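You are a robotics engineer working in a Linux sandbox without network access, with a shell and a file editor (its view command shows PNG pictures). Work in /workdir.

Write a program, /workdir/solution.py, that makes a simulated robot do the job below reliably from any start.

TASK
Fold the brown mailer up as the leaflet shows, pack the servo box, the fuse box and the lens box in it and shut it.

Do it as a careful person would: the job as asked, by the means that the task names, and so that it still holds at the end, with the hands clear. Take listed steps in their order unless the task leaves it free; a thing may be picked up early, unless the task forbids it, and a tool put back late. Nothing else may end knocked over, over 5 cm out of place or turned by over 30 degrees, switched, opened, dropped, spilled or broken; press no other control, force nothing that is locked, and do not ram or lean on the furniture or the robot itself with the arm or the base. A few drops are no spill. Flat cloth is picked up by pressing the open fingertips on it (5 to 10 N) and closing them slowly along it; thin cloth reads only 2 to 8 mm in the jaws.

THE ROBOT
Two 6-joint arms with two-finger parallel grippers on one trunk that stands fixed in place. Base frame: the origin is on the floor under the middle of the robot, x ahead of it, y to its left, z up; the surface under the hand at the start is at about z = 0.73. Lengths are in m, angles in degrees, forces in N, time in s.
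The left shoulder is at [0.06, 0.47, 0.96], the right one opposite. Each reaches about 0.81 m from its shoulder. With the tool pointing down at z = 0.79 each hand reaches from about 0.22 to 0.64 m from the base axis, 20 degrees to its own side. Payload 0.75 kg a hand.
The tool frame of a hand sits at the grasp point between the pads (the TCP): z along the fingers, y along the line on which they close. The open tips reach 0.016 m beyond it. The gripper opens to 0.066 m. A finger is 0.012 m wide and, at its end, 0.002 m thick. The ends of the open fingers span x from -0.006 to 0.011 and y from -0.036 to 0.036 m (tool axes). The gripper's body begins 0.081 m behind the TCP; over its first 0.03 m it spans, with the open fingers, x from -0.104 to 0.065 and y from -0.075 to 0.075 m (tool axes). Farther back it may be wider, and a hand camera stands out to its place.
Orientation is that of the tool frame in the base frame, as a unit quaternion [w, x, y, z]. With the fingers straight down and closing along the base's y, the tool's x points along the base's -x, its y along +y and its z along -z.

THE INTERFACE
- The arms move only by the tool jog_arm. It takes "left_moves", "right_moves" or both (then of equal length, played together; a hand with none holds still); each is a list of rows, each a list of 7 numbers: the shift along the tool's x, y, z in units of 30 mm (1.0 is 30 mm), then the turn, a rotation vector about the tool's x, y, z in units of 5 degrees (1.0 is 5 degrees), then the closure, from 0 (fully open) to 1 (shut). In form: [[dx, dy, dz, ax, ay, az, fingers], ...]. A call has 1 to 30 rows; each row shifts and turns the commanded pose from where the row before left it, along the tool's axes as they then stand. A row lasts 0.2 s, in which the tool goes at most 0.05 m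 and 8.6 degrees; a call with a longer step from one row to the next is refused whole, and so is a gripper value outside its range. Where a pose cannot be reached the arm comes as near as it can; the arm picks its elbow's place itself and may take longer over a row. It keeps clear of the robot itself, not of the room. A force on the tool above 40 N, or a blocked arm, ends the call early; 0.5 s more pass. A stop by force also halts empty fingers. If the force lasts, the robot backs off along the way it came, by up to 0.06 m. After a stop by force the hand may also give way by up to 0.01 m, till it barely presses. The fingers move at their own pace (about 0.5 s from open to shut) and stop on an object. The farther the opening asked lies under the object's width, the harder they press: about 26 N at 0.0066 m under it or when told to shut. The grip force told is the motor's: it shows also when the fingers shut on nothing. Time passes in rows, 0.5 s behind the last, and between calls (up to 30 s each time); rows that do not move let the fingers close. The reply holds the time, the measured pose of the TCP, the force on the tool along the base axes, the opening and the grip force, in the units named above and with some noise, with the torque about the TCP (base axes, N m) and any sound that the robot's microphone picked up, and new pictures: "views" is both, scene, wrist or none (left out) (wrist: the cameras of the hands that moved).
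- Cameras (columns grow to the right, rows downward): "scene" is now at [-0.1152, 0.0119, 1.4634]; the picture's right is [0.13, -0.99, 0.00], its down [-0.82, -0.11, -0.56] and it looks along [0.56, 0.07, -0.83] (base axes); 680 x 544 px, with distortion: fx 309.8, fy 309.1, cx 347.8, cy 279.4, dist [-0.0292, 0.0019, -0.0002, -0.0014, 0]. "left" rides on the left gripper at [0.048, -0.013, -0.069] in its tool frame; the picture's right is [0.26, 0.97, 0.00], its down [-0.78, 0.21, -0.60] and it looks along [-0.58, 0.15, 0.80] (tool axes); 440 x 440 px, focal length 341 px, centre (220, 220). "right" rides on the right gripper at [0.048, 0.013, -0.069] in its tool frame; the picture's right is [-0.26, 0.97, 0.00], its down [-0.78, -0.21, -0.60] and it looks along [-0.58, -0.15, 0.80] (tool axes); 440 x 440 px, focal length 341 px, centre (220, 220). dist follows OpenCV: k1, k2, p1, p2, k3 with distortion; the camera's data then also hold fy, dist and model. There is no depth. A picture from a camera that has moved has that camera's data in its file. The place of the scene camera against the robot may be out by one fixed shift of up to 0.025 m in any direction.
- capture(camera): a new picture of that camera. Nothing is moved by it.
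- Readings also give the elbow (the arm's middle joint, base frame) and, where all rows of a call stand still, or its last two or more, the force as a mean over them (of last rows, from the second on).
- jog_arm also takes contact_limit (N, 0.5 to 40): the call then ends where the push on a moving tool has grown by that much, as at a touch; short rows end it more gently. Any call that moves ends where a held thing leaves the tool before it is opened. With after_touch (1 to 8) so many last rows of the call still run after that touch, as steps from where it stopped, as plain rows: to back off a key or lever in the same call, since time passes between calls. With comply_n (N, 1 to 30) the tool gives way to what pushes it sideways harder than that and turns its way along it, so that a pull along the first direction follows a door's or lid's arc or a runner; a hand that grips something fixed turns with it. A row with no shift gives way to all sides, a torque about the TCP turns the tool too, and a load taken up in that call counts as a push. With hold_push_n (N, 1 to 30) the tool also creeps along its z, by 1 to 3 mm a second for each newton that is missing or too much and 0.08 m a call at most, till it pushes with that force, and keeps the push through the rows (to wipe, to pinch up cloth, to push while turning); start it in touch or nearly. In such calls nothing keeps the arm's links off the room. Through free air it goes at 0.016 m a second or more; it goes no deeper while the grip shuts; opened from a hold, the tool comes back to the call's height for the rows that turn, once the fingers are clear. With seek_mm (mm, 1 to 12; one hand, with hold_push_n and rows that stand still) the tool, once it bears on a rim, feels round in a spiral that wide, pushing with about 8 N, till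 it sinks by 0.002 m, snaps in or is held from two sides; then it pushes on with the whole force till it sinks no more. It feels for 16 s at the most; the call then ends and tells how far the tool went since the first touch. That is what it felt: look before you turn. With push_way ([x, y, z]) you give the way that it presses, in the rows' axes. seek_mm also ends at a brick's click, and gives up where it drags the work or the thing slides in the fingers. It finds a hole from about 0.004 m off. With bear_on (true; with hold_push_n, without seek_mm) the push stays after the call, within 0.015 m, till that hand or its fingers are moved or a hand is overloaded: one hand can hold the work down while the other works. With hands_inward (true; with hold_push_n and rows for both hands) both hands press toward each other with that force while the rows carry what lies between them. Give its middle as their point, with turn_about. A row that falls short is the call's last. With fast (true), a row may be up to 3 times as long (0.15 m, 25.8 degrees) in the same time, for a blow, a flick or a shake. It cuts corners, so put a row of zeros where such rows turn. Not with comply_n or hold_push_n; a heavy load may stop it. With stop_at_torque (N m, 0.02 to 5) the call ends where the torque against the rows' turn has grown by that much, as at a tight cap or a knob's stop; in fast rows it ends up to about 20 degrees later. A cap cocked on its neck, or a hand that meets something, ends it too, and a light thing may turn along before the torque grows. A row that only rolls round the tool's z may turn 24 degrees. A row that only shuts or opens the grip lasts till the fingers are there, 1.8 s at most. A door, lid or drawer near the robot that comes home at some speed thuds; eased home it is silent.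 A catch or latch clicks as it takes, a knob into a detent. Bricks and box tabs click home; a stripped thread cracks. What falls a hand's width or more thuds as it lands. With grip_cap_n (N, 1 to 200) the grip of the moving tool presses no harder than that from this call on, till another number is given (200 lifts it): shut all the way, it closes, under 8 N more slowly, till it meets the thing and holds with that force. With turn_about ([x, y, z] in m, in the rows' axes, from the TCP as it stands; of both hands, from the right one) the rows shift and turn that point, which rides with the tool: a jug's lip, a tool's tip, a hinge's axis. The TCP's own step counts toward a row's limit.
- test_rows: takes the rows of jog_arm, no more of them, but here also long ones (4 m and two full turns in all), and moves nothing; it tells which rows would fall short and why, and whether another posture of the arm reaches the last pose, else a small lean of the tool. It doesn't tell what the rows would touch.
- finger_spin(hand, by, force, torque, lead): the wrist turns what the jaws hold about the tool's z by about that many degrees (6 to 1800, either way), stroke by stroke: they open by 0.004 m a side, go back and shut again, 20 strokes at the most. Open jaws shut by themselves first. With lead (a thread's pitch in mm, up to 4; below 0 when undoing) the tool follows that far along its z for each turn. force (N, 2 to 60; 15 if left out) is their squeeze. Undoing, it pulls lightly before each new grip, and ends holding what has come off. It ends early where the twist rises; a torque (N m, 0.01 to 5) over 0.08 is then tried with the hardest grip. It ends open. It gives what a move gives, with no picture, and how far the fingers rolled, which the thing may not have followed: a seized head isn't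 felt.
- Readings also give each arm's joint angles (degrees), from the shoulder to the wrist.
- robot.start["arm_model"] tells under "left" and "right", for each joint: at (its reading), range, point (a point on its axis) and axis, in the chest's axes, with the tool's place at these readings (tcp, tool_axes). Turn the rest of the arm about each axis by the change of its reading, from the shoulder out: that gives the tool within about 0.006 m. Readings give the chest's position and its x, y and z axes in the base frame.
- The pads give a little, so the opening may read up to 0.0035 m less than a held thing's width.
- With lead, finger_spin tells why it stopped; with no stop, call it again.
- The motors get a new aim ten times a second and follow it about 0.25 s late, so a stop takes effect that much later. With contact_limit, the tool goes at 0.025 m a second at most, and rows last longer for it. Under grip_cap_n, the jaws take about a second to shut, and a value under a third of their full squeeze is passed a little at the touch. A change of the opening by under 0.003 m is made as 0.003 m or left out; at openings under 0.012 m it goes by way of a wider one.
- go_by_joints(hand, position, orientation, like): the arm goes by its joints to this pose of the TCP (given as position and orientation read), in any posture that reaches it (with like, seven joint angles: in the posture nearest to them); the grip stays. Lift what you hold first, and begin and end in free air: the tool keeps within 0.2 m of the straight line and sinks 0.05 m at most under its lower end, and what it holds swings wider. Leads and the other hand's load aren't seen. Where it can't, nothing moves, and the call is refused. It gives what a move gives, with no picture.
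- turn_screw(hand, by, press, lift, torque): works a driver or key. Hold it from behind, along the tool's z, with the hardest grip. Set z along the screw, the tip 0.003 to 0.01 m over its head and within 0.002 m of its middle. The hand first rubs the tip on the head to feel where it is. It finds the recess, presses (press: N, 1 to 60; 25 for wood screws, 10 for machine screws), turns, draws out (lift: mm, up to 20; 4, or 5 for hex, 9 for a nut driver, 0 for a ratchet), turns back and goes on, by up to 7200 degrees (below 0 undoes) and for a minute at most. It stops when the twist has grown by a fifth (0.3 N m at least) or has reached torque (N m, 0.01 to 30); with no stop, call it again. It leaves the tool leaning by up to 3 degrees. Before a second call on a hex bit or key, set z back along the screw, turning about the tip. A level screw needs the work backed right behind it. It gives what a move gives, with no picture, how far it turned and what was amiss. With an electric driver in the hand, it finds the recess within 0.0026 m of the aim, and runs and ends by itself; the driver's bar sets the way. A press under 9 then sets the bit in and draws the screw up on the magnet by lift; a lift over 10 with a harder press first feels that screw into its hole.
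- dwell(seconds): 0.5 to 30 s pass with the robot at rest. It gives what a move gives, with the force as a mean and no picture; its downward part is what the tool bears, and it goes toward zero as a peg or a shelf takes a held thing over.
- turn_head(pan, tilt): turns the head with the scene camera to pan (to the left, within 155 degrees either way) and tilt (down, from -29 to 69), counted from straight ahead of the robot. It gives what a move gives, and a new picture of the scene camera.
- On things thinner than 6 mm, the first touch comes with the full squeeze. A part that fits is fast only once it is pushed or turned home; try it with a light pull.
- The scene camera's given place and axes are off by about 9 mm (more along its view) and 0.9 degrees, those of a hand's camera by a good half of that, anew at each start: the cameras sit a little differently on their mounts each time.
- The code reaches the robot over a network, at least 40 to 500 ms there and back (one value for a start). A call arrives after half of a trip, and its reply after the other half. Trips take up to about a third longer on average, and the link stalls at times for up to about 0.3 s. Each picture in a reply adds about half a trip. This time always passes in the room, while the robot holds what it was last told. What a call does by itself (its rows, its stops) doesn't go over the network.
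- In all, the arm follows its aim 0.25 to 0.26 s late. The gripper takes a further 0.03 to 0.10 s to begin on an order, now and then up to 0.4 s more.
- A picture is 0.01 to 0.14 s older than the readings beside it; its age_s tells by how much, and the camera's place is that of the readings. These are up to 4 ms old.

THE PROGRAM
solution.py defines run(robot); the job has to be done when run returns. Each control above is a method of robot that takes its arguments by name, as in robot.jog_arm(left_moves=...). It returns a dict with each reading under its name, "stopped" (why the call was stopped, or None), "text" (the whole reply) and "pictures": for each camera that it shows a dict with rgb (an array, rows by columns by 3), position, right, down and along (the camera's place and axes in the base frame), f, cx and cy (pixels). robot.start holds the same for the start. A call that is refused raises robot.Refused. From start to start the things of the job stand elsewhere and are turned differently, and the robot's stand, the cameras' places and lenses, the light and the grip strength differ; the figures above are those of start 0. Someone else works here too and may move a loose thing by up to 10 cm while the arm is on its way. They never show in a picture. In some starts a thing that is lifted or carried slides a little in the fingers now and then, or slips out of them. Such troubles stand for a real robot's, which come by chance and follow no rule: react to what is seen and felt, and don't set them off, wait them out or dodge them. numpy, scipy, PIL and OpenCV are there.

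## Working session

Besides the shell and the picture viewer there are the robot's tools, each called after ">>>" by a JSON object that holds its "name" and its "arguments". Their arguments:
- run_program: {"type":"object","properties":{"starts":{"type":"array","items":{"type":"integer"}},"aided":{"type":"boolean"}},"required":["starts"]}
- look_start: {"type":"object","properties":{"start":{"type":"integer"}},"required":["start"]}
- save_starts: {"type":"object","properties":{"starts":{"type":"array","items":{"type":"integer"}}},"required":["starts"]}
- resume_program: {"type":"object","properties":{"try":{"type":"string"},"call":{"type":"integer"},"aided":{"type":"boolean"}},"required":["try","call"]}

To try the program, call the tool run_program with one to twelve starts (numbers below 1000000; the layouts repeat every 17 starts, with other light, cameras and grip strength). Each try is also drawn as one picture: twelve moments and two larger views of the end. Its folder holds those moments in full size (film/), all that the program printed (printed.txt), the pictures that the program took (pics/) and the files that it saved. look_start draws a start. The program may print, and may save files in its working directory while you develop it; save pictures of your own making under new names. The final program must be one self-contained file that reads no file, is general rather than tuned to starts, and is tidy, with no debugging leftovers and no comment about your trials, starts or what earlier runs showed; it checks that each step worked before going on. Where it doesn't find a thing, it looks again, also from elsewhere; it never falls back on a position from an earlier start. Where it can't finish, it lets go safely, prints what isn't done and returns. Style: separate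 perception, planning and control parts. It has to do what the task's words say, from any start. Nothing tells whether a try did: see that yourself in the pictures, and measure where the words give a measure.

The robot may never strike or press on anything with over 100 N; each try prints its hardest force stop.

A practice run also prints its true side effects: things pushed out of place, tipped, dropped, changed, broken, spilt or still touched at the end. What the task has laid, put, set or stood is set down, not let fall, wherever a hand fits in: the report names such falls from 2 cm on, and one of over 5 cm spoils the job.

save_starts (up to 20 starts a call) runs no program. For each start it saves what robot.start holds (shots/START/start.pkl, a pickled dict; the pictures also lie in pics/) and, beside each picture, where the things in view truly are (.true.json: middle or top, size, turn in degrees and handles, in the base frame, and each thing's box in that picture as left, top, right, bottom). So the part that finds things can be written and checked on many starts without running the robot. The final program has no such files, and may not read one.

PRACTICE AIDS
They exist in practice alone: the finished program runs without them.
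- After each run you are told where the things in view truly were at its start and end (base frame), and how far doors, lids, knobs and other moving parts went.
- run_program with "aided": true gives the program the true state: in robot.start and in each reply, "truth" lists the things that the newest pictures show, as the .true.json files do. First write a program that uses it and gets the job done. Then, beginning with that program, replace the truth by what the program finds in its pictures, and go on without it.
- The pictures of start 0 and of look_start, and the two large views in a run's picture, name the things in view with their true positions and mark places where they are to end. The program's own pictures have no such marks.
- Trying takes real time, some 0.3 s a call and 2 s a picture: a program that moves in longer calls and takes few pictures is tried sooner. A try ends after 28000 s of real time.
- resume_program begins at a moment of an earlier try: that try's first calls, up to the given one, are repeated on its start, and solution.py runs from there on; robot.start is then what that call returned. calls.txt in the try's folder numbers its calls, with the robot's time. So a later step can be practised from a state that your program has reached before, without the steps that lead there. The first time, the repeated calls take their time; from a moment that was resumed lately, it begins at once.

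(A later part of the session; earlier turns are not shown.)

```bash
cd /workdir && cat src/n_job.py
```

```text
# ----------------------------------------------------------------------------
# The job, step by step
# ----------------------------------------------------------------------------

class Job(Boxes):

    @property
    def lead(self):
        return lead_hand(self.bay)

    @property
    def helper(self):
        return OTHER[self.lead]

    def steps(self):
        return [("find the mailer and calibrate the arms", self.get_bearings),
                ("lay the blank out within reach", self.lay_out),
                ("lift the edges of the side walls", self.lift_side_edges),
                ("raise the back wall", self.raise_back),
                ("raise the front wall", self.raise_front),
                ("turn the ears in", self.turn_ears),
                ("fold and lock the side walls", self.fold_sides),
                ("pack the boxes", self.pack_boxes),
                ("bend the tuck and the wings", self.bend_flaps),
                ("shut the lid", self.shut_lid)]

    def reach_fold(self, hinge, least, act):
        self.ensure(f"fold the {hinge} part", lambda: self.belief.knows(hinge) and self.belief.fold(hinge) >= least, act)

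    def get_bearings(self):
        for hand in SIDE:
            self.rig.jump(hand, home(hand))
        for head in (None, (0, 56), (12, 62), (-12, 50)):
            if head:
                self.rig.call("turn_head", pan=head[0], tilt=head[1])
            view = self.view("scene")
            fit = search_mailer(self.belief, view)
            self.bay = survey_bay(fit.belief, view) if trusted(fit) and fit.score > 40 else None
            if self.bay:
                break
        else:
            raise Failure("the mailer and its bay are not to be seen")
        self.belief.adopt(fit.belief)
        self.ensure("calibrate the arms", lambda: all(self.belief.spread(ZEROS[hand])[3:].max() < 0.012 for hand in SIDE),
                    lambda: self.calibrate(CALIBRATION_VIEWS))
        self.bay = survey_bay(self.belief, self.view("scene")) or self.bay

    def calibrate(self, views):
        """Learns the arms' and cameras' errors by looking at the flat blank in many attitudes."""
        for hand in SIDE:
            for *angles, (u, v), distance in views:
                pose = vantage_near(self.obstacles(hand), self.belief.point(u, SIDE[hand] * v, 0), distance, *angles)
                if pose is not None:
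                    with contextlib.suppress(NoWay):
                        self.travel(hand, pose, hold=2)
                        self.look(hand, slip=0)
                        self.belief.adopt(fit_fingers(self.belief, self.last_views[hand]))
            self.go_home(hand)

    def lay_out(self):
        flat, upright = work_places(self.bay)

        def make_room():
            self.make_room(swept_room(self.belief, flat) + work_room(self.bay, flat, FLAT_WORK_ROOM),
                           work_room(self.bay, upright, UPRIGHT_WORK_ROOM))

        def tow():
            make_room()
            self.tow(flat)

        self.ensure("tow the blank", lambda: lies_at(self.belief, flat, 8 * MM, 3), tow, tries=5)
        self.calibrate(WORKING_VIEWS)
        self.belief.end_calibration()
        make_room()

    def nip(self, hand, nip):
        """Spans a flat panel with the jaws and rolls the hand over the inner finger, which creases the panel up."""
        rig = self.rig

        def pose(roll, opening=FULL_OPENING):
            return nip_pose(self.belief, nip, roll, opening)

        def pinching(rolls):
            return [pose(roll, rig.opening(hand))._replace(grip=1.0) for roll in rolls]

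        self.approach(hand, lambda: shifted(pose(NIP_LEVEL), 8 * MM * Z))
        rig.land(hand, pose(NIP_LEVEL))
        for stroke in range(2):
            rig.press(hand, nip.push, nip.finger)
            if stroke == 0:
                rig.go(hand, pose(NIP_LEVEL, FULL_OPENING - (nip.gap + 3) * MM), hold=1)
            rig.grip(hand, 1.0, hold=3, grip_cap_n=6)
            rig.go(hand, *pinching(np.linspace(NIP_LEVEL, nip.roll, 7)[1:]), step_angle=8.3, hold=4 * stroke,
                   grip_cap_n=nip.squeeze)
            if stroke == 0 and rig.opening(hand) < 0.03:
                raise Failure(f"the finger slipped off the {nip.panel} part")
            rig.exert(hand, -Z * nip.push * 0.7, nip.finger)
            rig.go(hand, *pinching(nip.roll - vec(7, 15, 22)), grip_cap_n=6)
            rig.exert(hand, -4 * Z, nip.finger)
            level = [pose(NIP_LEVEL)] if stroke == 0 or nip.panel == "front" else []
            rig.go(hand, pose(nip.roll - 22), *level, step_angle=4, **FREE_GRIP)

    def lift_edge(self, hand, part, rest):
        nip = nip_for(hand, part)

        def act():
            self.go_home(OTHER[hand])
            with self.folding({nip.panel: (rest, 8)}):
                self.nip(hand, nip)
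            self.retire(hand)
            self.measure(hand, [nip.panel])

        self.reach_fold(nip.panel, 0.6 * rest, act)

    def lift_side_edges(self):
        for hand in (self.helper, self.lead):
            self.lift_edge(hand, "inner", 20)

    def raise_back(self):
        hand, wing = self.lead, self.lead + " wing"

        def by_the_wing():
            self.lift_edge(hand, "wing", 5)
            self.anchor(self.helper)
            with self.folding({"back": (48, 15), "lid": (1, 3), "tuck": (0, 2), wing: (15, 8)}):
                self.swing_back_up(hand)
            self.measure(hand, ["back", "lid", wing])

        def by_the_tuck():
            self.anchor(self.helper)
            with self.folding({"back": (86, 6), "lid": (2, 3), "tuck": (0, 3)}):
                self.bend(hand, "back", 146, lambda angle: back_push_pose(self.belief, hand, angle), "tuck", 1.25, 60)
            self.measure(hand, ["back", "lid", "tuck"])

        self.reach_fold("back", 30, by_the_wing)
        self.reach_fold("back", 83, by_the_tuck)

    def swing_back_up(self, hand):
        """Slides a finger under a wing, grips it, and swings the lid and the back wall up by it."""
        rig = self.rig

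        def hold(back, grip=1.0):
            return wing_hold_pose(self.belief, hand, back, grip)

        self.approach(hand, lambda: scoop_pose(self.belief, hand, 145))
        rig.go(hand, scoop_pose(self.belief, hand, 112), hold(0, 0.0), step=0.006)
        rig.go(hand, *(hold(0, grip) for grip in np.linspace(0.1, 0.9, 9)))
        rig.go(hand, hold(0), hold=3, grip_cap_n=14)
        for angles in (np.linspace(8, 102, 12), np.linspace(92, 60, 4)):
            rig.go(hand, *map(hold, angles), step=0.012)
        rig.grip(hand, 0.6, **FREE_GRIP)
        rig.back_out(hand, 0.05)

    def keep_in_place(self, hand):
        """Anchors the mailer with a hand at the place where its walls are folded."""
        place = work_places(self.bay)[1]
        self.ensure("tow the mailer", lambda: lies_at(self.belief, place, 12 * MM, 4), lambda: self.tow(place))
        self.anchor(hand)

    def raise_front(self):
        hand, nip = self.lead, nip_for(self.lead, "front")

        def lift():
            self.keep_in_place(self.helper)
            with self.folding({"front": (28, 8), "back": (75, 6)}):
                self.nip(hand, nip)
            self.retire(hand)
            self.measure(hand, ["front"])

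        def curl():
            self.keep_in_place(self.helper)
            with self.folding({"front": (80, 8)}):
                self.curl_front(hand, nip)
            self.retire(hand)
            self.measure(hand, ["front"])

        room = work_room(self.bay, work_places(self.bay)[1], UPRIGHT_WORK_ROOM)
        self.go_home(hand)
        self.make_room(room, room)
        self.reach_fold("front", 22, lift)
        self.reach_fold("front", 62, curl)

    def curl_front(self, hand, nip):
        """Turns the nipped front wall right over with the outer finger, so that it stays up."""
        rig, inward, finger = self.rig, self.belief.axes @ X, TIP - 0.02 * nip.finger * Y

        def pose(angle):
            return curl_pose(self.belief, nip, start, angle)

        start = self.belief.fold("front")
        self.approach(hand, lambda: shifted(pose(start), -6 * MM * inward))
        rig.exert(hand, 3 * inward, at=finger)
        rig.go(hand, pose(start), hold=1)
        angles = [start] + [angle for angle in (43, 64, 90, 111, 139) if angle > start + 4]
        for first, last in zip(angles, angles[1:]):
            force = 4 * inward if last <= 90 else 5 * inner_normal(self.belief, "front", {"front": last})
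            rig.exert(hand, force, at=finger)
            rig.go(hand, *map(pose, np.linspace(first, last, 4)[1:]), step=0.005)
        rig.wait(10)
        rig.exert(hand, 0)
        rig.go(hand, *map(pose, (125, 110, 95, 80)), shifted(pose(76), -6 * MM * inward), step=0.008)

    def turn_ear(self, hand, wall):
        ear = f"{hand} {wall} ear"

        def act():
            if not self.rig.pressing(OTHER[hand]):
                self.go_home(hand)
                self.keep_in_place(OTHER[hand])
            with self.folding({ear: (88, 8), wall: (66, 5)}):
                self.bend(hand, ear, 150, lambda angle: ear_push_pose(self.belief, hand, wall, angle), ear, 2.0, 10)
            self.measure(hand, [ear, wall])

        self.reach_fold(ear, 80, act)

    def turn_ears(self):
        for hand, wall in itertools.product((self.lead, self.helper), ("back", "front")):
            self.turn_ear(hand, wall)

    def is_locked(self, hand):
        outer, top, inner = map(self.belief.fold, wall_hinges(hand))
        return self.belief.knows(hand + " outer") and abs(outer - 90) < 8 and abs(top + inner - 180) < 14

    def fold_sides(self):
        def first_wall():
            self.stand_walls()
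            self.fold_wall(self.lead)

        def second_wall():
            self.clamp(self.lead)
            self.fold_wall(self.helper)

        self.ensure(f"lock the {self.lead} wall", lambda: self.is_locked(self.lead), first_wall)
        self.ensure(f"lock the {self.helper} wall", lambda: self.is_locked(self.helper), second_wall)
        self.let_go()

    def hold_front(self):
        """Grips the front wall upright and bears down on it, which holds the floor on the table."""
        rig, hand = self.rig, self.helper
        if not rig.pressing(hand):
            self.approach(hand, lambda: shifted(front_hold_pose(self.belief, hand, 0.2), 0.025 * Z), back=0.02)
            with self.folding({"front": (UPRIGHT, 4)}):
                rig.land(hand, front_hold_pose(self.belief, hand, 0.2), step=0.008)
                rig.grip(hand, 1.0, hold=4)
                rig.press(hand, 14)

    def stand_walls(self):
        """Brings front and back wall upright: the one by the hand that grips it, the other by a push on the tuck."""
        rig, hand = self.rig, self.lead

        def pose(angle):
            return back_push_pose(self.belief, hand, angle)

        self.hold_front()
        for _ in range(4):
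            if self.belief.fold("back") < 83:
                self.approach(hand, lambda: pose(self.belief.fold("back") - 4), back=0.02)
                with self.folding({"back": (86, 4)}):
                    rig.go(hand, *map(pose, np.linspace(self.belief.fold("back"), 92, 4)), step=0.008, hold=5)
                    rig.go(hand, pose(80), step=0.015)
            self.measure(hand, ["front", "back"])
            short = UPRIGHT - self.belief.fold("front")
            if abs(short) < 2.5 and self.belief.fold("back") >= 83:
                return
            with self.folding({"front": (UPRIGHT, 3)}):
                hinge = self.belief.point(-56.5, 0, 1.5), self.belief.axes @ Y
                rig.go(self.helper, swung(rig.goal(self.helper), *hinge, short), step_angle=2, hold=2)
        raise Failure("front and back wall do not stand upright")

    def fold_wall(self, hand):
        """Lifts a side wall, rolls it over the ears and presses its tabs home."""
        rig, s, hinges = self.rig, SIDE[hand], wall_hinges(hand)

        def pose(at):
            return wall_pose(self.belief, hand, between_keys(keys, at))

        def follow(first, last):
            for at in np.arange(first + 0.5, last + 0.1, 0.5):
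                rig.exert(hand, pose(at)[1], at=TIP + 0.018 * s * Y)
                rig.go(hand, *(pose(at - less / 8)[0] for less in (3, 2, 1, 0)), step=0.008, hold=int(at > WALL_UPRIGHT))

        keys = np.array(WALL_KEYS, float)
        keys[0, 2] = self.belief.fold(hand + " inner") - 3
        self.approach(hand, lambda: shifted(pose(0)[0], 0.02 * s * self.belief.axes @ Y))
        with self.folding(dict(zip(hinges, ((90, 3), (8, 8), (34, 8))))):
            rig.go(hand, pose(0)[0], step=0.008)
            follow(0, WALL_UPRIGHT)
        self.look(hand, slip=1.5 * MM)
        standing = {name: (90, 4) for name in ("front", "back", hand + " front ear", hand + " back ear")}
        with self.folding({**standing, **{name: (90, 15) for name in hinges}}):
            follow(WALL_UPRIGHT, WALL_ROLLED)
            self.lock_wall(hand)
        self.measure(hand, hinges)

    def lock_wall(self, hand):
        """Pinches the rolled wall together and presses it down till both tabs have clicked."""
        rig, clicks = self.rig, self.rig.clicks

        def pinch(opening):
            return wall_pinch_pose(self.belief, hand, opening)

        rig.exert(hand, 2 * Z)
        rig.go(hand, pinch(28), step=0.003)
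        rig.go(hand, pinch(20)._replace(grip=1.0), hold=2)
        rig.go(hand, pinch(9.4)._replace(grip=1.0), step=0.003, hold=3)
        for force in (14, 28, 8):
            rig.exert(hand, -force * Z)
            rig.go(hand, rig.goal(hand), hold=3)
        rig.exert(hand, 0)
        rig.grip(hand, grip_for(30))
        rig.back_out(hand, 0.07, step=0.015)
        if rig.clicks < clicks + 2:
            rig.go(hand, over_wall_pose(self.belief, hand, 0, 88.5, 76, 4), hold=2)
            rig.land(hand, over_wall_pose(self.belief, hand, 0, 88.5, 64, 4))
            rig.press(hand, 22)
            rig.wait(1)
            rig.press(hand, 0)
            rig.shift(hand, 0.015 * Z)

    def clamp(self, hand):
        """Holds the mailer by a locked side wall."""
        self.approach(hand, lambda: over_wall_pose(self.belief, hand, 10, 89.7, 75, 26), back=0.01)
        self.rig.land(hand, over_wall_pose(self.belief, hand, 10, 89.7, 35, 26), step=0.015)
        self.rig.grip(hand, 1.0, hold=4)
        self.rig.press(hand, 8)

    def pack(self, name):
        def act():
            plan = best_transfer(self.grasps(name), slot(self.belief, name), self.both_obstacles(without=name), True)
            if plan:
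                self.transfer(name, *plan, inside=True)
            else:
                self.park([name], Zones(swept_room(self.belief, self.belief.x[POSE])))

        self.ensure(f"pack the {name} box", lambda: is_packed(self.belief, self.box(name)), act, tries=6)

    def pack_boxes(self):
        self.look(slip=2 * MM)
        for name in SLOTS:
            self.pack(name)

    def hold_inside(self, hand):
        """Holds the mailer down by the packed box on the hand's side."""
        def pose():
            box = self.boxes["fuse" if hand == "left" else "servo"]
            return inside_hold_pose(self.belief, hand, box.place - 9 * MM * self.belief.axes @ X)

        if not self.rig.pressing(hand):
            self.go_home(OTHER[hand])
            self.travel(hand, shifted(pose(), -0.055 * pose().axes[:, 2]))
            self.rig.go(hand, shifted(pose(), 8 * MM * Z))
            self.rig.land(hand, pose())
            self.rig.press(hand, 15)

    def leave_inside(self, hand):
        if self.rig.pressing(hand):
            self.rig.exert(hand, 0)
            self.rig.shift(hand, 5 * MM * Z)
            self.rig.back_out(hand, 0.05)

    def bend_flaps(self):
        def bend(hand, hinge, rest, move):
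            def act():
                self.leave_inside(hand)
                self.hold_inside(OTHER[hand])
                with self.folding({hinge: (rest, 15), "lid": (self.belief.fold("lid"), 3)}):
                    move(hand)
                self.measure(hand, [hinge, "lid"])

            self.reach_fold(hinge, 0.82 * rest, act)

        bend(self.helper, "tuck", 60, self.bend_tuck)
        for hand in (self.helper, self.lead):
            bend(hand, hand + " wing", 103, self.bend_wing)
        self.go_home(self.lead)
        self.leave_inside(self.helper)

    def bend_tuck(self, hand):
        rig = self.rig

        def pose(angle, grip=1.0):
            return tuck_hold_pose(self.belief, hand, angle, grip)

        self.approach(hand, lambda: pose(self.belief.fold("tuck"), 0.6))
        rig.grip(hand, 1.0, hold=4, grip_cap_n=14)
        rig.go(hand, *map(pose, np.linspace(self.belief.fold("tuck"), 105, 13)), step_angle=5)
        rig.wait(6)
        rig.go(hand, *map(pose, np.linspace(105, 68, 5)), step_angle=5)
        rig.grip(hand, 0.7, **FREE_GRIP)
        rig.back_out(hand, 0.07)

    def bend_wing(self, hand):
        """Folds a wing right over and pinches it to the lid, so that it springs back no farther than square."""
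        rig, wing = self.rig, hand + " wing"

        def pose(angle):
            return wing_pose(self.belief, hand, angle)

        def normal(angle):
            return inner_normal(self.belief, wing, {wing: angle})

        self.approach(hand, lambda: shifted(pose(self.belief.fold(wing)), -0.01 * normal(self.belief.fold(wing))), 0.04)
        angles = [self.belief.fold(wing)] + [a for a in (30, 60, 90, 115, 140) if a > self.belief.fold(wing) + 5]
        for first, last in zip(angles, angles[1:]):
            force = 3 * normal(last - 10) * ((0.3, 1, 0) if last > 120 else 1)
            rig.exert(hand, force, at=TIP + 0.025 * SIDE[hand] * Y)
            rig.go(hand, *map(pose, np.linspace(first, last, 5)[1:]), step=0.006)
        rig.exert(hand, 0)
        rig.go(hand, pose(160), pose(175)._replace(grip=1.0), hold=4, grip_cap_n=9)
        rig.wait(10)
        rig.go(hand, *map(pose, (160, 140, 120, 100, 80)), step=0.008, **FREE_GRIP)
        rig.back_out(hand, 0.04)

    def hold_wall(self, hand):
        self.bear_on(hand, lambda: wall_hold_pose(self.belief, hand), 18, -SIDE[hand])

    def shut_lid(self):
        def crease():
            self.hold_wall(self.helper)
            with self.folding({"lid": (49, 10), "tuck": (60, 8)}):
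                self.crease_lid(self.lead)
            self.measure(self.lead, ["lid", "tuck"])

        def shut():
            self.reach_fold("lid", 35, crease)
            self.hold_wall(self.helper)
            with self.folding({"lid": (88, 12), "tuck": (90, 4), "left wing": (90, 4), "right wing": (90, 4)}):
                self.tuck_in(self.lead)
            self.go_home(self.helper)
            self.measure(self.lead, ["lid"])

        self.reach_fold("lid", 86, shut)

    def crease_lid(self, hand):
        """Draws the lid forward by the root of its tuck and holds it there till its crease has set."""
        rig = self.rig

        def pose(lid, tuck):
            return crease_pose(self.belief, hand, lid, tuck)

        def short_of_tuck():
            return shifted(pose(self.belief.fold("lid"), self.belief.fold("tuck")), -8 * MM * inner_normal(self.belief, "tuck", {}))

        self.approach(hand, short_of_tuck, back=0.02)
        rig.go(hand, pose(self.belief.fold("lid"), self.belief.fold("tuck")), step=0.004)
        angles = [self.belief.fold("lid")] + [a for a in (12, 25, 40, 55, 68, 78) if a > self.belief.fold("lid") + 3]
        for first, last in zip(angles, angles[1:]):
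            along, _, across = self.belief.frames({"lid": last})["lid"][0].T
            rig.exert(hand, 2.7 * across - 4 * along)
            rig.go(hand, pose((first + last) / 2, 72), pose(last, 72), step=0.008)
        rig.wait(10)
        rig.exert(hand, 0)
        rig.go(hand, pose(65, 65), pose(52, 60), pose(40, 55), step=0.008)
        self.retire(hand, 0.02)

    def tuck_in(self, hand):
        """Squeezes the tuck under the lid, steers it in behind the front wall, and presses the lid down."""
        rig, s = self.rig, SIDE[hand]

        def angles(at):
            keys = [(self.belief.fold("lid"), self.belief.fold("tuck")), (53, 78), (54, 96), (55, 113), (62, 114), (70, 107)]
            return between_keys(keys, at)

        def pose(at):
            return straddle_pose(self.belief, hand, *angles(at))

        self.approach(hand, lambda: shifted(pose(0), 8 * MM * Z), back=0.02)
        for at in np.arange(0.5, 5.1, 0.5):
            folds = dict(zip(("lid", "tuck"), angles(at)))
            rig.exert(hand, min(3, 1 + at) * inner_normal(self.belief, "tuck", folds)
                      + np.interp(at, (0, 3, 5), (0, 1, 2.5)) * inner_normal(self.belief, "lid", folds))
            rig.go(hand, pose(at - 0.25), pose(at), step=0.005, step_angle=3)
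        rig.exert(hand, -3 * Z, at=TIP + 0.025 * s * Y)
        rig.go(hand, lid_press_pose(self.belief, hand, 71, 46, -24), lid_press_pose(self.belief, hand, 72), step_angle=3)
        rig.go(hand, *(lid_press_pose(self.belief, hand, lid) for lid in (78, 84, 91)), step=0.005)
        rig.press(hand, 6, s)
        rig.wait(10)
        self.retire(hand)


def run(robot):
    job = Job(robot)
    steps = job.steps()
    try:
        while steps:
            steps[0][1]()
            steps.pop(0)
        print("The mailer is folded, packed and shut.")
    except Failure as failure:
        print(f"Stopped: {failure}. Not done: {'; '.join(name for name, _ in steps)}.")
    with contextlib.suppress(Failure):
        job.let_go()
```

```bash
cd /workdir && cat src/m_skills.py src/k_control.py
```

```text
FREE_GRIP = {"grip_cap_n": 200}
TOWING_PUSH = 11


class Skills:
    """Looking, travelling and holding: what all steps of the job are made of."""

    def __init__(self, robot):
        self.rig = Rig(robot)
        self.belief = self.rig.belief
        self.bay, self.boxes, self.last_views = None, {}, {}
        self.former = {}  # the angles that folds had before the latest work on them

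    def view(self, camera):
        self.last_views[camera] = self.rig.view(camera)
        return self.last_views[camera]

    def look(self, *hands, slip=0.7 * MM):
        """Updates the belief from the scene camera and some hands' cameras; the mailer may have moved by `slip`."""
        self.belief.unsettle(slip, 0.7)
        outcome = updated(self.belief, [self.view(camera) for camera in ("scene", *hands)], self.former)
        self.belief.adopt(outcome.belief)
        return outcome

    def measure(self, hand, hinges, slip=3 * MM):
        """Looks at some hinges from where they are best seen, till their angles are known."""
        joints = {h: read_joints(self.rig.reply, h) for h in SIDE}
        view, looks = self.last_views[hand].imagined(joints, {h: self.rig.opening(h) for h in SIDE}), 0
        for pose in best_vantages(self.belief, self.obstacles(hand), view, hinges)[:8]:
            with contextlib.suppress(NoWay):
                self.travel(hand, pose, hold=2)
                missed, looks = self.look(hand, slip=slip).missed, looks + 1
                unknown = [name for name in hinges if not self.belief.knows(name) or (name in missed and looks == 1)]
                if not unknown:
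                    self.former = {}
                    return
                if looks == 4:
                    break
                self.belief.expect(unknown[0], self.belief.fold(unknown[0]), 30)
        raise Failure(f"the {hinges[0]} part is not to be seen")

    def obstacles(self, hand, belief=None, without=None, load=(), other_at_home=False):
        other = OTHER[hand]
        pose = home(other) if other_at_home else self.rig.pose(other)
        clouds = [box_cloud(box) for box in self.boxes.values() if box.name != without]
        clouds.append(arm_cloud(other, upright_joints(other, pose.position, pose.axes), pose.grip))
        return Obstacles(hand, (belief or self.belief).frames(), self.bay, np.vstack(clouds), load)

    def both_obstacles(self, **options):
        """The obstacles for each hand while the other is at home."""
        return {hand: self.obstacles(hand, other_at_home=True, **options) for hand in SIDE}

    def travel(self, hand, goal, **options):
        if self.rig.pressing(hand):
            self.retire(hand)
        route = plan_route(self.obstacles(hand), self.rig.goal(hand), goal, waypoints(self.belief, hand))
        self.rig.go(hand, *route, **options)

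    def approach(self, hand, plan, back=0.06):
        """Travels to just before the pose that plan() gives, looks again from there, and moves in."""
        for _ in range(3):
            pose = off_table(plan())
            self.travel(hand, above(pose, back), hold=2, **FREE_GRIP)
            self.look(hand)
            if np.linalg.norm(off_table(plan()).position - pose.position) < 0.012:
                pose = off_table(plan())
                self.rig.go(hand, above(pose, back), pose)
                return
        raise Failure("the mailer does not stay in its place")

    def retire(self, hand, back=0.06):
        """Lifts a hand off what it bears on or holds."""
        self.rig.exert(hand, 0)
        if self.rig.grips(hand):
            self.rig.grip(hand, grip_for(self.rig.opening(hand) / MM + 20), **FREE_GRIP)
        pose = self.rig.goal(hand)
        self.rig.go(hand, shifted(pose, 8 * MM * Z), above(pose, back))

    def go_home(self, hand):
        if np.linalg.norm(self.rig.goal(hand).position - home(hand).position) > 0.03:
            self.travel(hand, home(hand), **FREE_GRIP)

    def let_go(self):
        """Frees both hands from wherever a step has left them, and takes them home."""
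        for hand in sorted(SIDE, key=self.rig.pressing):
            self.rig.exert(hand, 0)
            with contextlib.suppress(Failure):
                if self.rig.tip(hand)[2] < TABLE + 0.2:
                    self.rig.grip(hand, grip_for(self.rig.opening(hand) / MM + 10), **FREE_GRIP)
                    self.rig.back_out(hand, 0.06, step=0.012)
            with contextlib.suppress(Failure):
                self.travel(hand, home(hand), **FREE_GRIP)
            self.rig.jump(hand, home(hand))

    def ensure(self, aim, done, act, tries=3):
        """Acts till an aim is seen to be reached; after a mishap the hands let go and all is looked at anew."""
        for _ in range(tries):
            if done():
                return
            try:
                act()
            except Failure as failure:
                print(f"While trying to {aim}: {failure}.")
                self.let_go()
                self.look(slip=0.01)
        if not done():
            raise Failure(f"could not {aim}")

    @contextlib.contextmanager
    def folding(self, outcomes):
        """Work on hinges: afterwards they are expected at the given (angle, spread), or after a mishap anywhere."""
        before = {name: self.belief.fold(name) for name in outcomes}
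        self.former = {name: angle for name, angle in before.items() if abs(outcomes[name][0] - angle) > 12}
        try:
            yield
        except Failure:
            for name, (angle, spread) in outcomes.items():
                self.belief.expect(name, (angle + before[name]) / 2, max(spread, abs(angle - before[name]) / 3))
            raise
        for name, (angle, spread) in outcomes.items():
            self.belief.expect(name, angle, spread)

    def bear_on(self, hand, plan, force, finger=0, back=0.06):
        """Sets fingertips on the place that plan() gives and keeps pressing there."""
        if not self.rig.pressing(hand):
            self.approach(hand, lambda: shifted(plan(), 8 * MM * Z), back)
            self.rig.land(hand, plan())
            self.rig.press(hand, force, finger)

    def anchor(self, hand):
        """Holds the blank down with both fingers, rocking the hand till they bear alike."""
        rig = self.rig
        if not rig.pressing(hand):
            self.bear_on(hand, lambda: anchor_pose(self.belief, hand), 20)
            self.belief.doubt(hand + " inner", 4)
            for _ in range(4):
                pose = rig.goal(hand)
                axis = unit(np.cross(pose.axes[:, 1], Z))
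                torque = rig.torque(hand) @ axis
                if abs(torque) < 0.22:
                    break
                rig.go(hand, swung(pose, pose.position + pose.axes @ TIP, axis, np.clip(0.8 * torque, -0.6, 0.6)), hold=2)

    def tow(self, place):
        """Slides the mailer toward a place under a fingertip of each hand."""
        rig = self.rig
        holds, place = tow_plan(self.belief, self.both_obstacles, place)
        for hand in SIDE:
            self.go_home(hand)
        for hand, hold in holds.items():
            self.bear_on(hand, lambda: towing_pose(self.belief, hand, hold), TOWING_PUSH)
        start, offsets = self.belief.x[POSE].copy(), {hand: np.zeros(3) for hand in SIDE}
        held = {hand: rig.goal(hand)._replace(position=rig.pose(hand).position) for hand in SIDE}
        self.belief.x[POSE] = place
        self.belief.loosen(POSE, (5 * MM, 5 * MM, 0.04))
        for leg in np.split(np.linspace(start, place, 11)[1:], (4, 7, 9)):
            paths = {hand: [towed(held[hand], start, step) for step in leg] for hand in SIDE}
            for hand, path in paths.items():
                rig.exert(hand, TOWING_PUSH * (0.33 * unit(path[-1].position - rig.pose(hand).position) - Z))
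            rig.move({hand: [shifted(pose, offsets[hand]) for pose in paths[hand]] for hand in SIDE}, step=0.008)
            for hand, path in paths.items():
                offsets[hand] += 0.8 * (path[-1].position - rig.pose(hand).position) * (1, 1, 0)
        for hand in SIDE:
            rig.exert(hand, -TOWING_PUSH * Z)
        rig.move({hand: [shifted(rig.goal(hand), rig.lag(hand))] for hand in SIDE})
        for hand in SIDE:
            self.retire(hand)
        self.look(*SIDE)

    def bend(self, hand, hinge, top, pose, panel, force, seconds):
        """Pushes a hinge over to an angle, holds it there till the crease has set, and eases off."""
        def normal(angle):
            return inner_normal(self.belief, panel, {hinge: angle})

        def short_of(angle):
            return shifted(pose(angle), -0.012 * normal(angle))

        self.approach(hand, lambda: short_of(self.belief.fold(hinge)))
        start = self.belief.fold(hinge)
        for part in np.array_split(np.linspace(start, top, 2 + int((top - start) / 6)), 2):
            self.rig.exert(hand, force * normal(part[-1]))
            self.rig.go(hand, *map(pose, part), step=0.012, step_angle=3)
        self.rig.wait(seconds)
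        self.rig.exert(hand, 0)
        end = max(start, 0.55 * top - 15)
        self.rig.go(hand, *map(pose, np.linspace(top, end, 6)), short_of(end), step=0.015)
        self.retire(hand)


class Boxes(Skills):
    """Finding and moving the small boxes."""

    def standing_height(self, place):
        frames, point = self.belief.frames(), vec(*place[:2], TABLE + CARD)[None]
        return CARD if min(panel_gap(frames, name, point) for name in PANELS) < 2 * MM else 0.0

    def sight_box(self, hand, name, near):
        """Updates a box's place from a hand's camera; tells whether the box is near that place."""
        box = fit_box(self.belief, self.view(hand), name, near, self.standing_height(near))
        if box and box.place[1] < self.bay.left + 0.08:
            self.boxes[name] = box
            return True
        return False

    def inspect(self, name, near):
        """Looks closely at a place where a box may be."""
        target = vec(*near[:2], TABLE + BOX_HEIGHT)
        hands = sorted(SIDE, key=lambda hand: np.linalg.norm(target - SHOULDER[hand]))
        for hand, spin in itertools.product(hands[:1 + (abs(near[1]) < 0.1)], (0, 150)):
            pose = vantage_near(self.obstacles(hand), target, 0.2, 0, -20 * (spin > 0) + 20 * (spin == 0), spin, 0.025)
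            if pose is not None:
                with contextlib.suppress(NoWay):
                    self.travel(hand, pose, hold=2)
                    if self.sight_box(hand, name, target):
                        return True
        return False

    def search_views(self):
        """Views of the bay: the scene camera's with the arms out of its way, then the hands' from above."""
        for hand in SIDE:
            self.go_home(hand)
        yield self.view("scene")
        middle = (self.bay.left + self.bay.right) / 2
        for hand, x, y in itertools.product(SIDE, (0.27, 0.46), (0.22, 0.05)):
            pose = vantage_near(self.obstacles(hand), vec(x, middle + SIDE[hand] * y, TABLE), 0.32, 0, 10, 90)
            if pose is not None:
                self.go_home(OTHER[hand])
                self.travel(hand, pose, hold=2)
                yield self.view(hand)

    def find_box(self, name):
        last, tried = self.boxes.pop(name, None), []
        centre = last.place[:2] if last else vec(0.38, (self.bay.left + self.bay.right) / 2)
        for view in self.search_views():
            spots = spot_boxes(self.belief, view, name, self.bay)
            for spot in sorted(spots, key=lambda spot: np.linalg.norm(spot - centre) + (spot[1] > self.bay.left)):
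                taken = [box.place[:2] for box in self.boxes.values()]
                if all(np.linalg.norm(spot - other) > 0.015 for other in tried + taken):
                    if self.inspect(name, spot):
                        return
                    tried.append(spot)
        raise Failure(f"the {name} box is not to be seen")

    def box(self, name):
        if name not in self.boxes:
            self.find_box(name)
        return self.boxes[name]

    def check_boxes(self, names):
        """Finds those of some boxes again that the scene camera does not show where they were."""
        view = self.view("scene")
        for name in names:
            box = self.boxes.get(name)
            spots = spot_boxes(self.belief, view, name, self.bay)
            if box is None or not (any(np.linalg.norm(spot - box.place[:2]) < 0.015 for spot in spots)
                                   or self.inspect(name, box.place)):
                self.find_box(name)

    def grasps(self, name):
        """The grasps for a box; for one at the bay's border they may reach over it."""
        box = self.box(name)
        grasps = rated_grasps(box, self.both_obstacles(without=name))
        if not grasps:
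            self.bay.clearings.append(box.place)
        return grasps or rated_grasps(box, self.both_obstacles(without=name))

    def holds(self, hand, width):
        return width - 4.5 * MM < self.rig.opening(hand) < width + 2 * MM

    def pick(self, name, grasp):
        """Grips a box, if it is still where the grasp was planned; tells whether it does."""
        rig, hand, planned = self.rig, grasp.hand, self.boxes[name]
        self.go_home(OTHER[hand])
        self.travel(hand, shifted(grasp_pose(planned, grasp), HOVER * Z), hold=2, **FREE_GRIP)
        if not self.sight_box(hand, name, planned.place):
            self.find_box(name)
            return False
        turned = wrap(self.boxes[name].yaw - planned.yaw, 180)
        box = self.boxes[name] = self.boxes[name]._replace(yaw=planned.yaw + turned)
        if abs(turned) > 8 or np.linalg.norm(box.place - planned.place) > 8 * MM:
            return False
        pose = grasp_pose(box, grasp)
        rig.go(hand, shifted(pose, 0.025 * Z), hold=1)
        rig.land(hand, pose, step=0.006, hold=1)
        if rig.lag(hand)[2] < 4 * MM:
            rig.grip(hand, 1.0, hold=4, grip_cap_n=15)
            if self.holds(hand, grasp_width(box, grasp)):
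                return True
            rig.grip(hand, pose.grip, **FREE_GRIP)
        rig.shift(hand, HOVER * Z)
        return False

    def transfer(self, name, grasp, target, inside=False):
        """Carries a box, low over the table, to a target and sees where it has come to stand."""
        if not self.pick(name, grasp):
            return
        rig, hand, box = self.rig, grasp.hand, self.boxes[name]
        held = grasp_pose(box, grasp)
        obstacles = self.obstacles(hand, without=name, load=(box_cloud(box) - held.position) @ held.axes)
        over, down = (pose._replace(grip=1.0) for pose in (way_in(target, grasp, inside), grasp_pose(target, grasp)))
        stops = [shifted(held, 0.025 * Z)._replace(grip=1.0), over]
        beside = shifted(down, self.belief.point(-20, SIDE[hand] * 160, 28) - target.place)
        if inside and obstacles.room_at(beside) > CLEARANCE:
            stops.insert(1, beside)
        try:
            route = [pose for a, b in zip(stops, stops[1:])
                     for pose in plan_route(obstacles, a, b, waypoints(self.belief, hand))]
            rig.arms[hand].carrying = True
            rig.go(hand, stops[0], step=0.012)
            rig.go(hand, *route, hold=2)
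            if not self.holds(hand, grasp_width(box, grasp)):
                raise Failure(f"the {name} box has slipped out")
            down = shifted(down, -rig.lag(hand) * (1, 1, 0))
            rig.go(hand, shifted(down, 6 * MM * Z), step=0.015)
            rig.go(hand, down, step=0.003, hold=1)
        except Failure:
            del self.boxes[name]
            raise
        finally:
            rig.arms[hand].carrying = False
        self.boxes[name] = target
        rig.grip(hand, grasp_pose(target, grasp, 5).grip, **FREE_GRIP)
        rig.go(hand, shifted(way_in(target, grasp, inside), 0 * Z if inside else 0.04 * Z), step=0.02, hold=2)
        if not (self.sight_box(hand, name, target.place) or self.inspect(name, target.place)):
            self.find_box(name)

    def park(self, names, zones, later=None):
        """Moves one of some boxes out of some zones, if it may be to where it is no hindrance later and easy to pack."""
        packing = supposed(self.belief, work_places(self.bay)[1], OPEN_BOX) if later else self.belief
        for name in names:
            plan = parking_plan(self.box(name), self.grasps(name), self.bay, self.both_obstacles(without=name), zones, later,
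                                slot(packing, name), self.both_obstacles(belief=packing, without=name))
            if plan:
                return self.transfer(name, *plan)
        raise NoWay(f"no free place for the {' or '.join(names)} box")

    def make_room(self, needed, later):
        """Clears the outlines `needed` of boxes, and as far as there is room also those needed `later`."""
        def standing_in(zones):
            return [name for name in BOX_SIZE if zones.gap(self.box(name)) < 2 * MM]

        needed, later = Zones(needed), Zones(later)
        self.check_boxes(BOX_SIZE)
        self.ensure("move the boxes out of the way", lambda: not standing_in(needed),
                    lambda: self.park(standing_in(needed), needed, later), tries=8)

# ----------------------------------------------------------------------------
# Control
# ----------------------------------------------------------------------------

SAG_PER_METRE = np.radians([0, 2.65, 1.3, 5.5, 5.5, 0])
UNLOADED_PLAY = np.radians([0.3, 0.22, 0.29, 0.22, 0.13, 0.34])
JOINT_STIFFNESS = vec(55, 265, 227, 37, 37, 10)


def blend(a, b, share):
    swing = from_rotvec(share * to_rotvec(a.axes.T @ b.axes))
    return Pose(a.position + share * (b.position - a.position), a.axes @ swing, b.grip)


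def steps_between(a, b, step, step_angle):
    angle = np.degrees(np.linalg.norm(to_rotvec(a.axes.T @ b.axes)))
    return max(1, int(np.ceil(max(np.linalg.norm(b.position - a.position) / step, angle / step_angle) - 1e-6)))


def subdivide(paths, step, step_angle):
    """The paths of one or two hands, cut together into short steps; their first poses are left out."""
    length = max(len(path) for path in paths.values())
    paths = {hand: path + path[-1:] * (length - len(path)) for hand, path in paths.items()}
    fine = {hand: [] for hand in paths}
    for k in range(1, length):
        count = max(steps_between(path[k - 1], path[k], step, step_angle) for path in paths.values())
        for hand, path in paths.items():
            fine[hand] += [blend(path[k - 1], path[k], (i + 1) / count) for i in range(count)]
    return fine


def jog_row(a, b):
    shift = a.axes.T @ (b.position - a.position) / 0.03
    swing = np.degrees(to_rotvec(a.axes.T @ b.axes)) / 5
    return [float(value) for value in (*shift, *swing, b.grip)]


class Arm:
    """What an arm was last told: the true pose wanted, and the command that makes up for its errors.

    `push` is the force that the hand is to exert at `pusher`, a point in the tool's frame.
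    """

    def __init__(self, hand, goal, command, joints):
        self.hand, self.goal, self.command, self.joints = hand, goal, command, joints
        self.slack, self.push, self.pusher = np.zeros(6), np.zeros(3), TIP
        self.carrying = False

    def command_for(self, pose, belief):
        zeros, foot = belief.x[ZEROS[self.hand]], belief.x[FOOT[self.hand]]
        true = inverse_kinematics(self.hand, pose.position - foot, pose.axes, self.joints + zeros)
        if true is None:
            raise Failure(f"the {self.hand} arm cannot reach {np.round(pose.position, 3)}")
        tool, axes, pivots, directions = chain(self.hand, true)
        sag = SAG_PER_METRE * (directions * np.cross(tool - 0.12 * axes[:, 2] - pivots, -Z)).sum(1)
        torques = (directions * np.cross(tool + axes @ self.pusher - pivots, self.push)).sum(1)
        joints = true - zeros + torques / JOINT_STIFFNESS
        play = UNLOADED_PLAY + 0.42 * np.abs(sag)
        self.slack = np.clip(self.slack + 6 * (joints - self.joints), -play, play)
        self.joints, self.goal = joints, pose
        return Pose(*chain(self.hand, joints + self.slack - sag)[:2], pose.grip)


class Rig:
    """Moves the hands in true coordinates, with the calibration held in the belief."""

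    def __init__(self, robot):
        self.robot, self.reply, self.belief, self.arms = robot, robot.start, Belief(), {}
        self.clicks = 0
        for hand in SIDE:
            self.resync(hand, 0.0)

    def call(self, name, **arguments):
        try:
            reply = getattr(self.robot, name)(**arguments)
        except self.robot.Refused as refusal:
            raise Failure(f"{name} was refused ({refusal})") from refusal
        self.clicks += str(reply.get("heard")).count("click")
        self.reply = {**self.reply, "pictures": {}, "heard": None, **reply}
        return self.reply

    def resync(self, hand, grip, command=None):
        """Takes the arm's command to be its measured pose, as it is after a stop."""
        command = command or Pose(*read_pose(self.reply, hand), grip)
        self.arms[hand] = Arm(hand, self.pose(hand, grip), command, read_joints(self.reply, hand))

    def pose(self, hand, grip=None):
        tool = self.belief.arm(hand, read_joints(self.reply, hand))[:2]
        return Pose(*tool, self.arms[hand].goal.grip if grip is None else grip)

    def goal(self, hand):
        return self.arms[hand].goal

    def opening(self, hand):
        return self.reply[hand + "_gripper_width"]

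    def grips(self, hand):
        return self.goal(hand).grip == 1 and self.opening(hand) > MM

    def tip(self, hand, finger=0):
        position, axes, _ = self.pose(hand)
        return position + axes @ (TIP + Y * finger * self.opening(hand) / 2)

    def torque(self, hand):
        return vec(*self.reply[hand + "_wrist_torque"])

    def lag(self, hand):
        return self.pose(hand).position - self.goal(hand).position

    def jump(self, hand, pose):
        """Goes by the joints to a pose in free air; the command is then known exactly."""
        self.command_by_joints(hand, pose)
        self.resync(hand, self.goal(hand).grip, self.arms[hand].command)

    def command_by_joints(self, hand, pose):
        x, y, z, w = Rotation.from_matrix(pose.axes).as_quat()
        self.call("go_by_joints", hand=hand, position=[float(c) for c in pose.position],
                  orientation=[float(c) for c in (w, x, y, z)])
        self.arms[hand].command = pose._replace(grip=self.arms[hand].command.grip)

    def move(self, paths, step=0.03, step_angle=6.5, hold=0, **options):
        """Moves one or both hands along straight lines through poses."""
        wanted = subdivide({h: [self.goal(h)] + list(path) for h, path in paths.items()}, step, step_angle)
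        commands = {h: [self.arms[h].command_for(p, self.belief) for p in path]
                    for h, path in wanted.items()}
        self.follow({h: path + path[-1:] * hold for h, path in commands.items()}, options)

    def follow(self, commands, options):
        while any(commands.values()):
            commands = subdivide({h: [self.arms[h].command] + path for h, path in commands.items()}, 0.048, 8.4)
            played = self.play({h: path[:30] for h, path in commands.items()}, options)
            commands = {h: path[played:] for h, path in commands.items()}

    def play(self, commands, options):
        """Sends one call's worth of commands and tells how many of them were carried out."""
        rows = {h + "_moves": [jog_row(a, b) for a, b in zip([self.arms[h].command] + path, path)]
                for h, path in commands.items()}
        reply = self.call("jog_arm", **rows, **options)
        stop = reply["stopped"] or ("out of reach" if "out of reach" in reply["text"] else "")
        row = re.search(r"stopped in row (\d+)", reply["text"])
        played = int(row.group(1)) if row else max(len(path) for path in commands.values())
        for hand, path in commands.items():
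            self.arms[hand].command = path[played - 1]
        if "left the tool" in stop and not any(self.arms[hand].carrying for hand in commands):
            self.take_up_again(commands)
        elif stop:
            for hand in SIDE:
                self.resync(hand, self.arms[hand].command.grip)
            raise Failure(f"a move was cut short ({stop})")
        return played

    def take_up_again(self, moving):
        """Restores the commands that a harmless stop has reset to where the hands then were."""
        wanted = {hand: arm.command for hand, arm in self.arms.items()}
        for hand, arm in self.arms.items():
            arm.command = Pose(*read_pose(self.reply, hand), wanted[hand].grip)
            if hand not in moving:
                self.follow({hand: [wanted[hand]]}, {})
        for hand in moving:
            self.command_by_joints(hand, wanted[hand])

    def go(self, hand, *poses, **options):
        self.move({hand: poses}, **options)

    def shift(self, hand, by, **options):
        self.go(hand, shifted(self.goal(hand), by), **options)

    def grip(self, hand, grip, hold=2, **options):
        self.go(hand, self.goal(hand)._replace(grip=grip), hold=hold, **options)

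    def land(self, hand, pose, step=0.004, **options):
        """Goes slowly to a nearby pose, making up for how far the hand now is beside its goal."""
        self.go(hand, shifted(pose, -self.lag(hand) * (1, 1, 0)), step=step, **options)

    def back_out(self, hand, distance, **options):
        self.shift(hand, -distance * self.goal(hand).axes[:, 2], **options)

    def exert(self, hand, force, finger=0, at=TIP):
        """Sets the force that a point of a finger is to exert in the moves that follow."""
        self.arms[hand].push = np.zeros(3) + force
        self.arms[hand].pusher = at + Y * finger * self.opening(hand) / 2

    def press(self, hand, force, finger=0):
        """Makes a hand push down with a force where it stands; 0 lets go."""
        start = self.arms[hand].push
        for share in (0.4, 1.0) if force else (1.0,):
            self.exert(hand, start + share * (-Z * force - start), finger)
            self.go(hand, self.goal(hand))

    def pressing(self, hand):
        return self.arms[hand].push.any()

    def wait(self, seconds):
        for waited in range(0, seconds, 30):
            self.call("dwell", seconds=min(30, seconds - waited))

    def view(self, camera):
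        return View(camera, self.call("capture", camera=camera))
```

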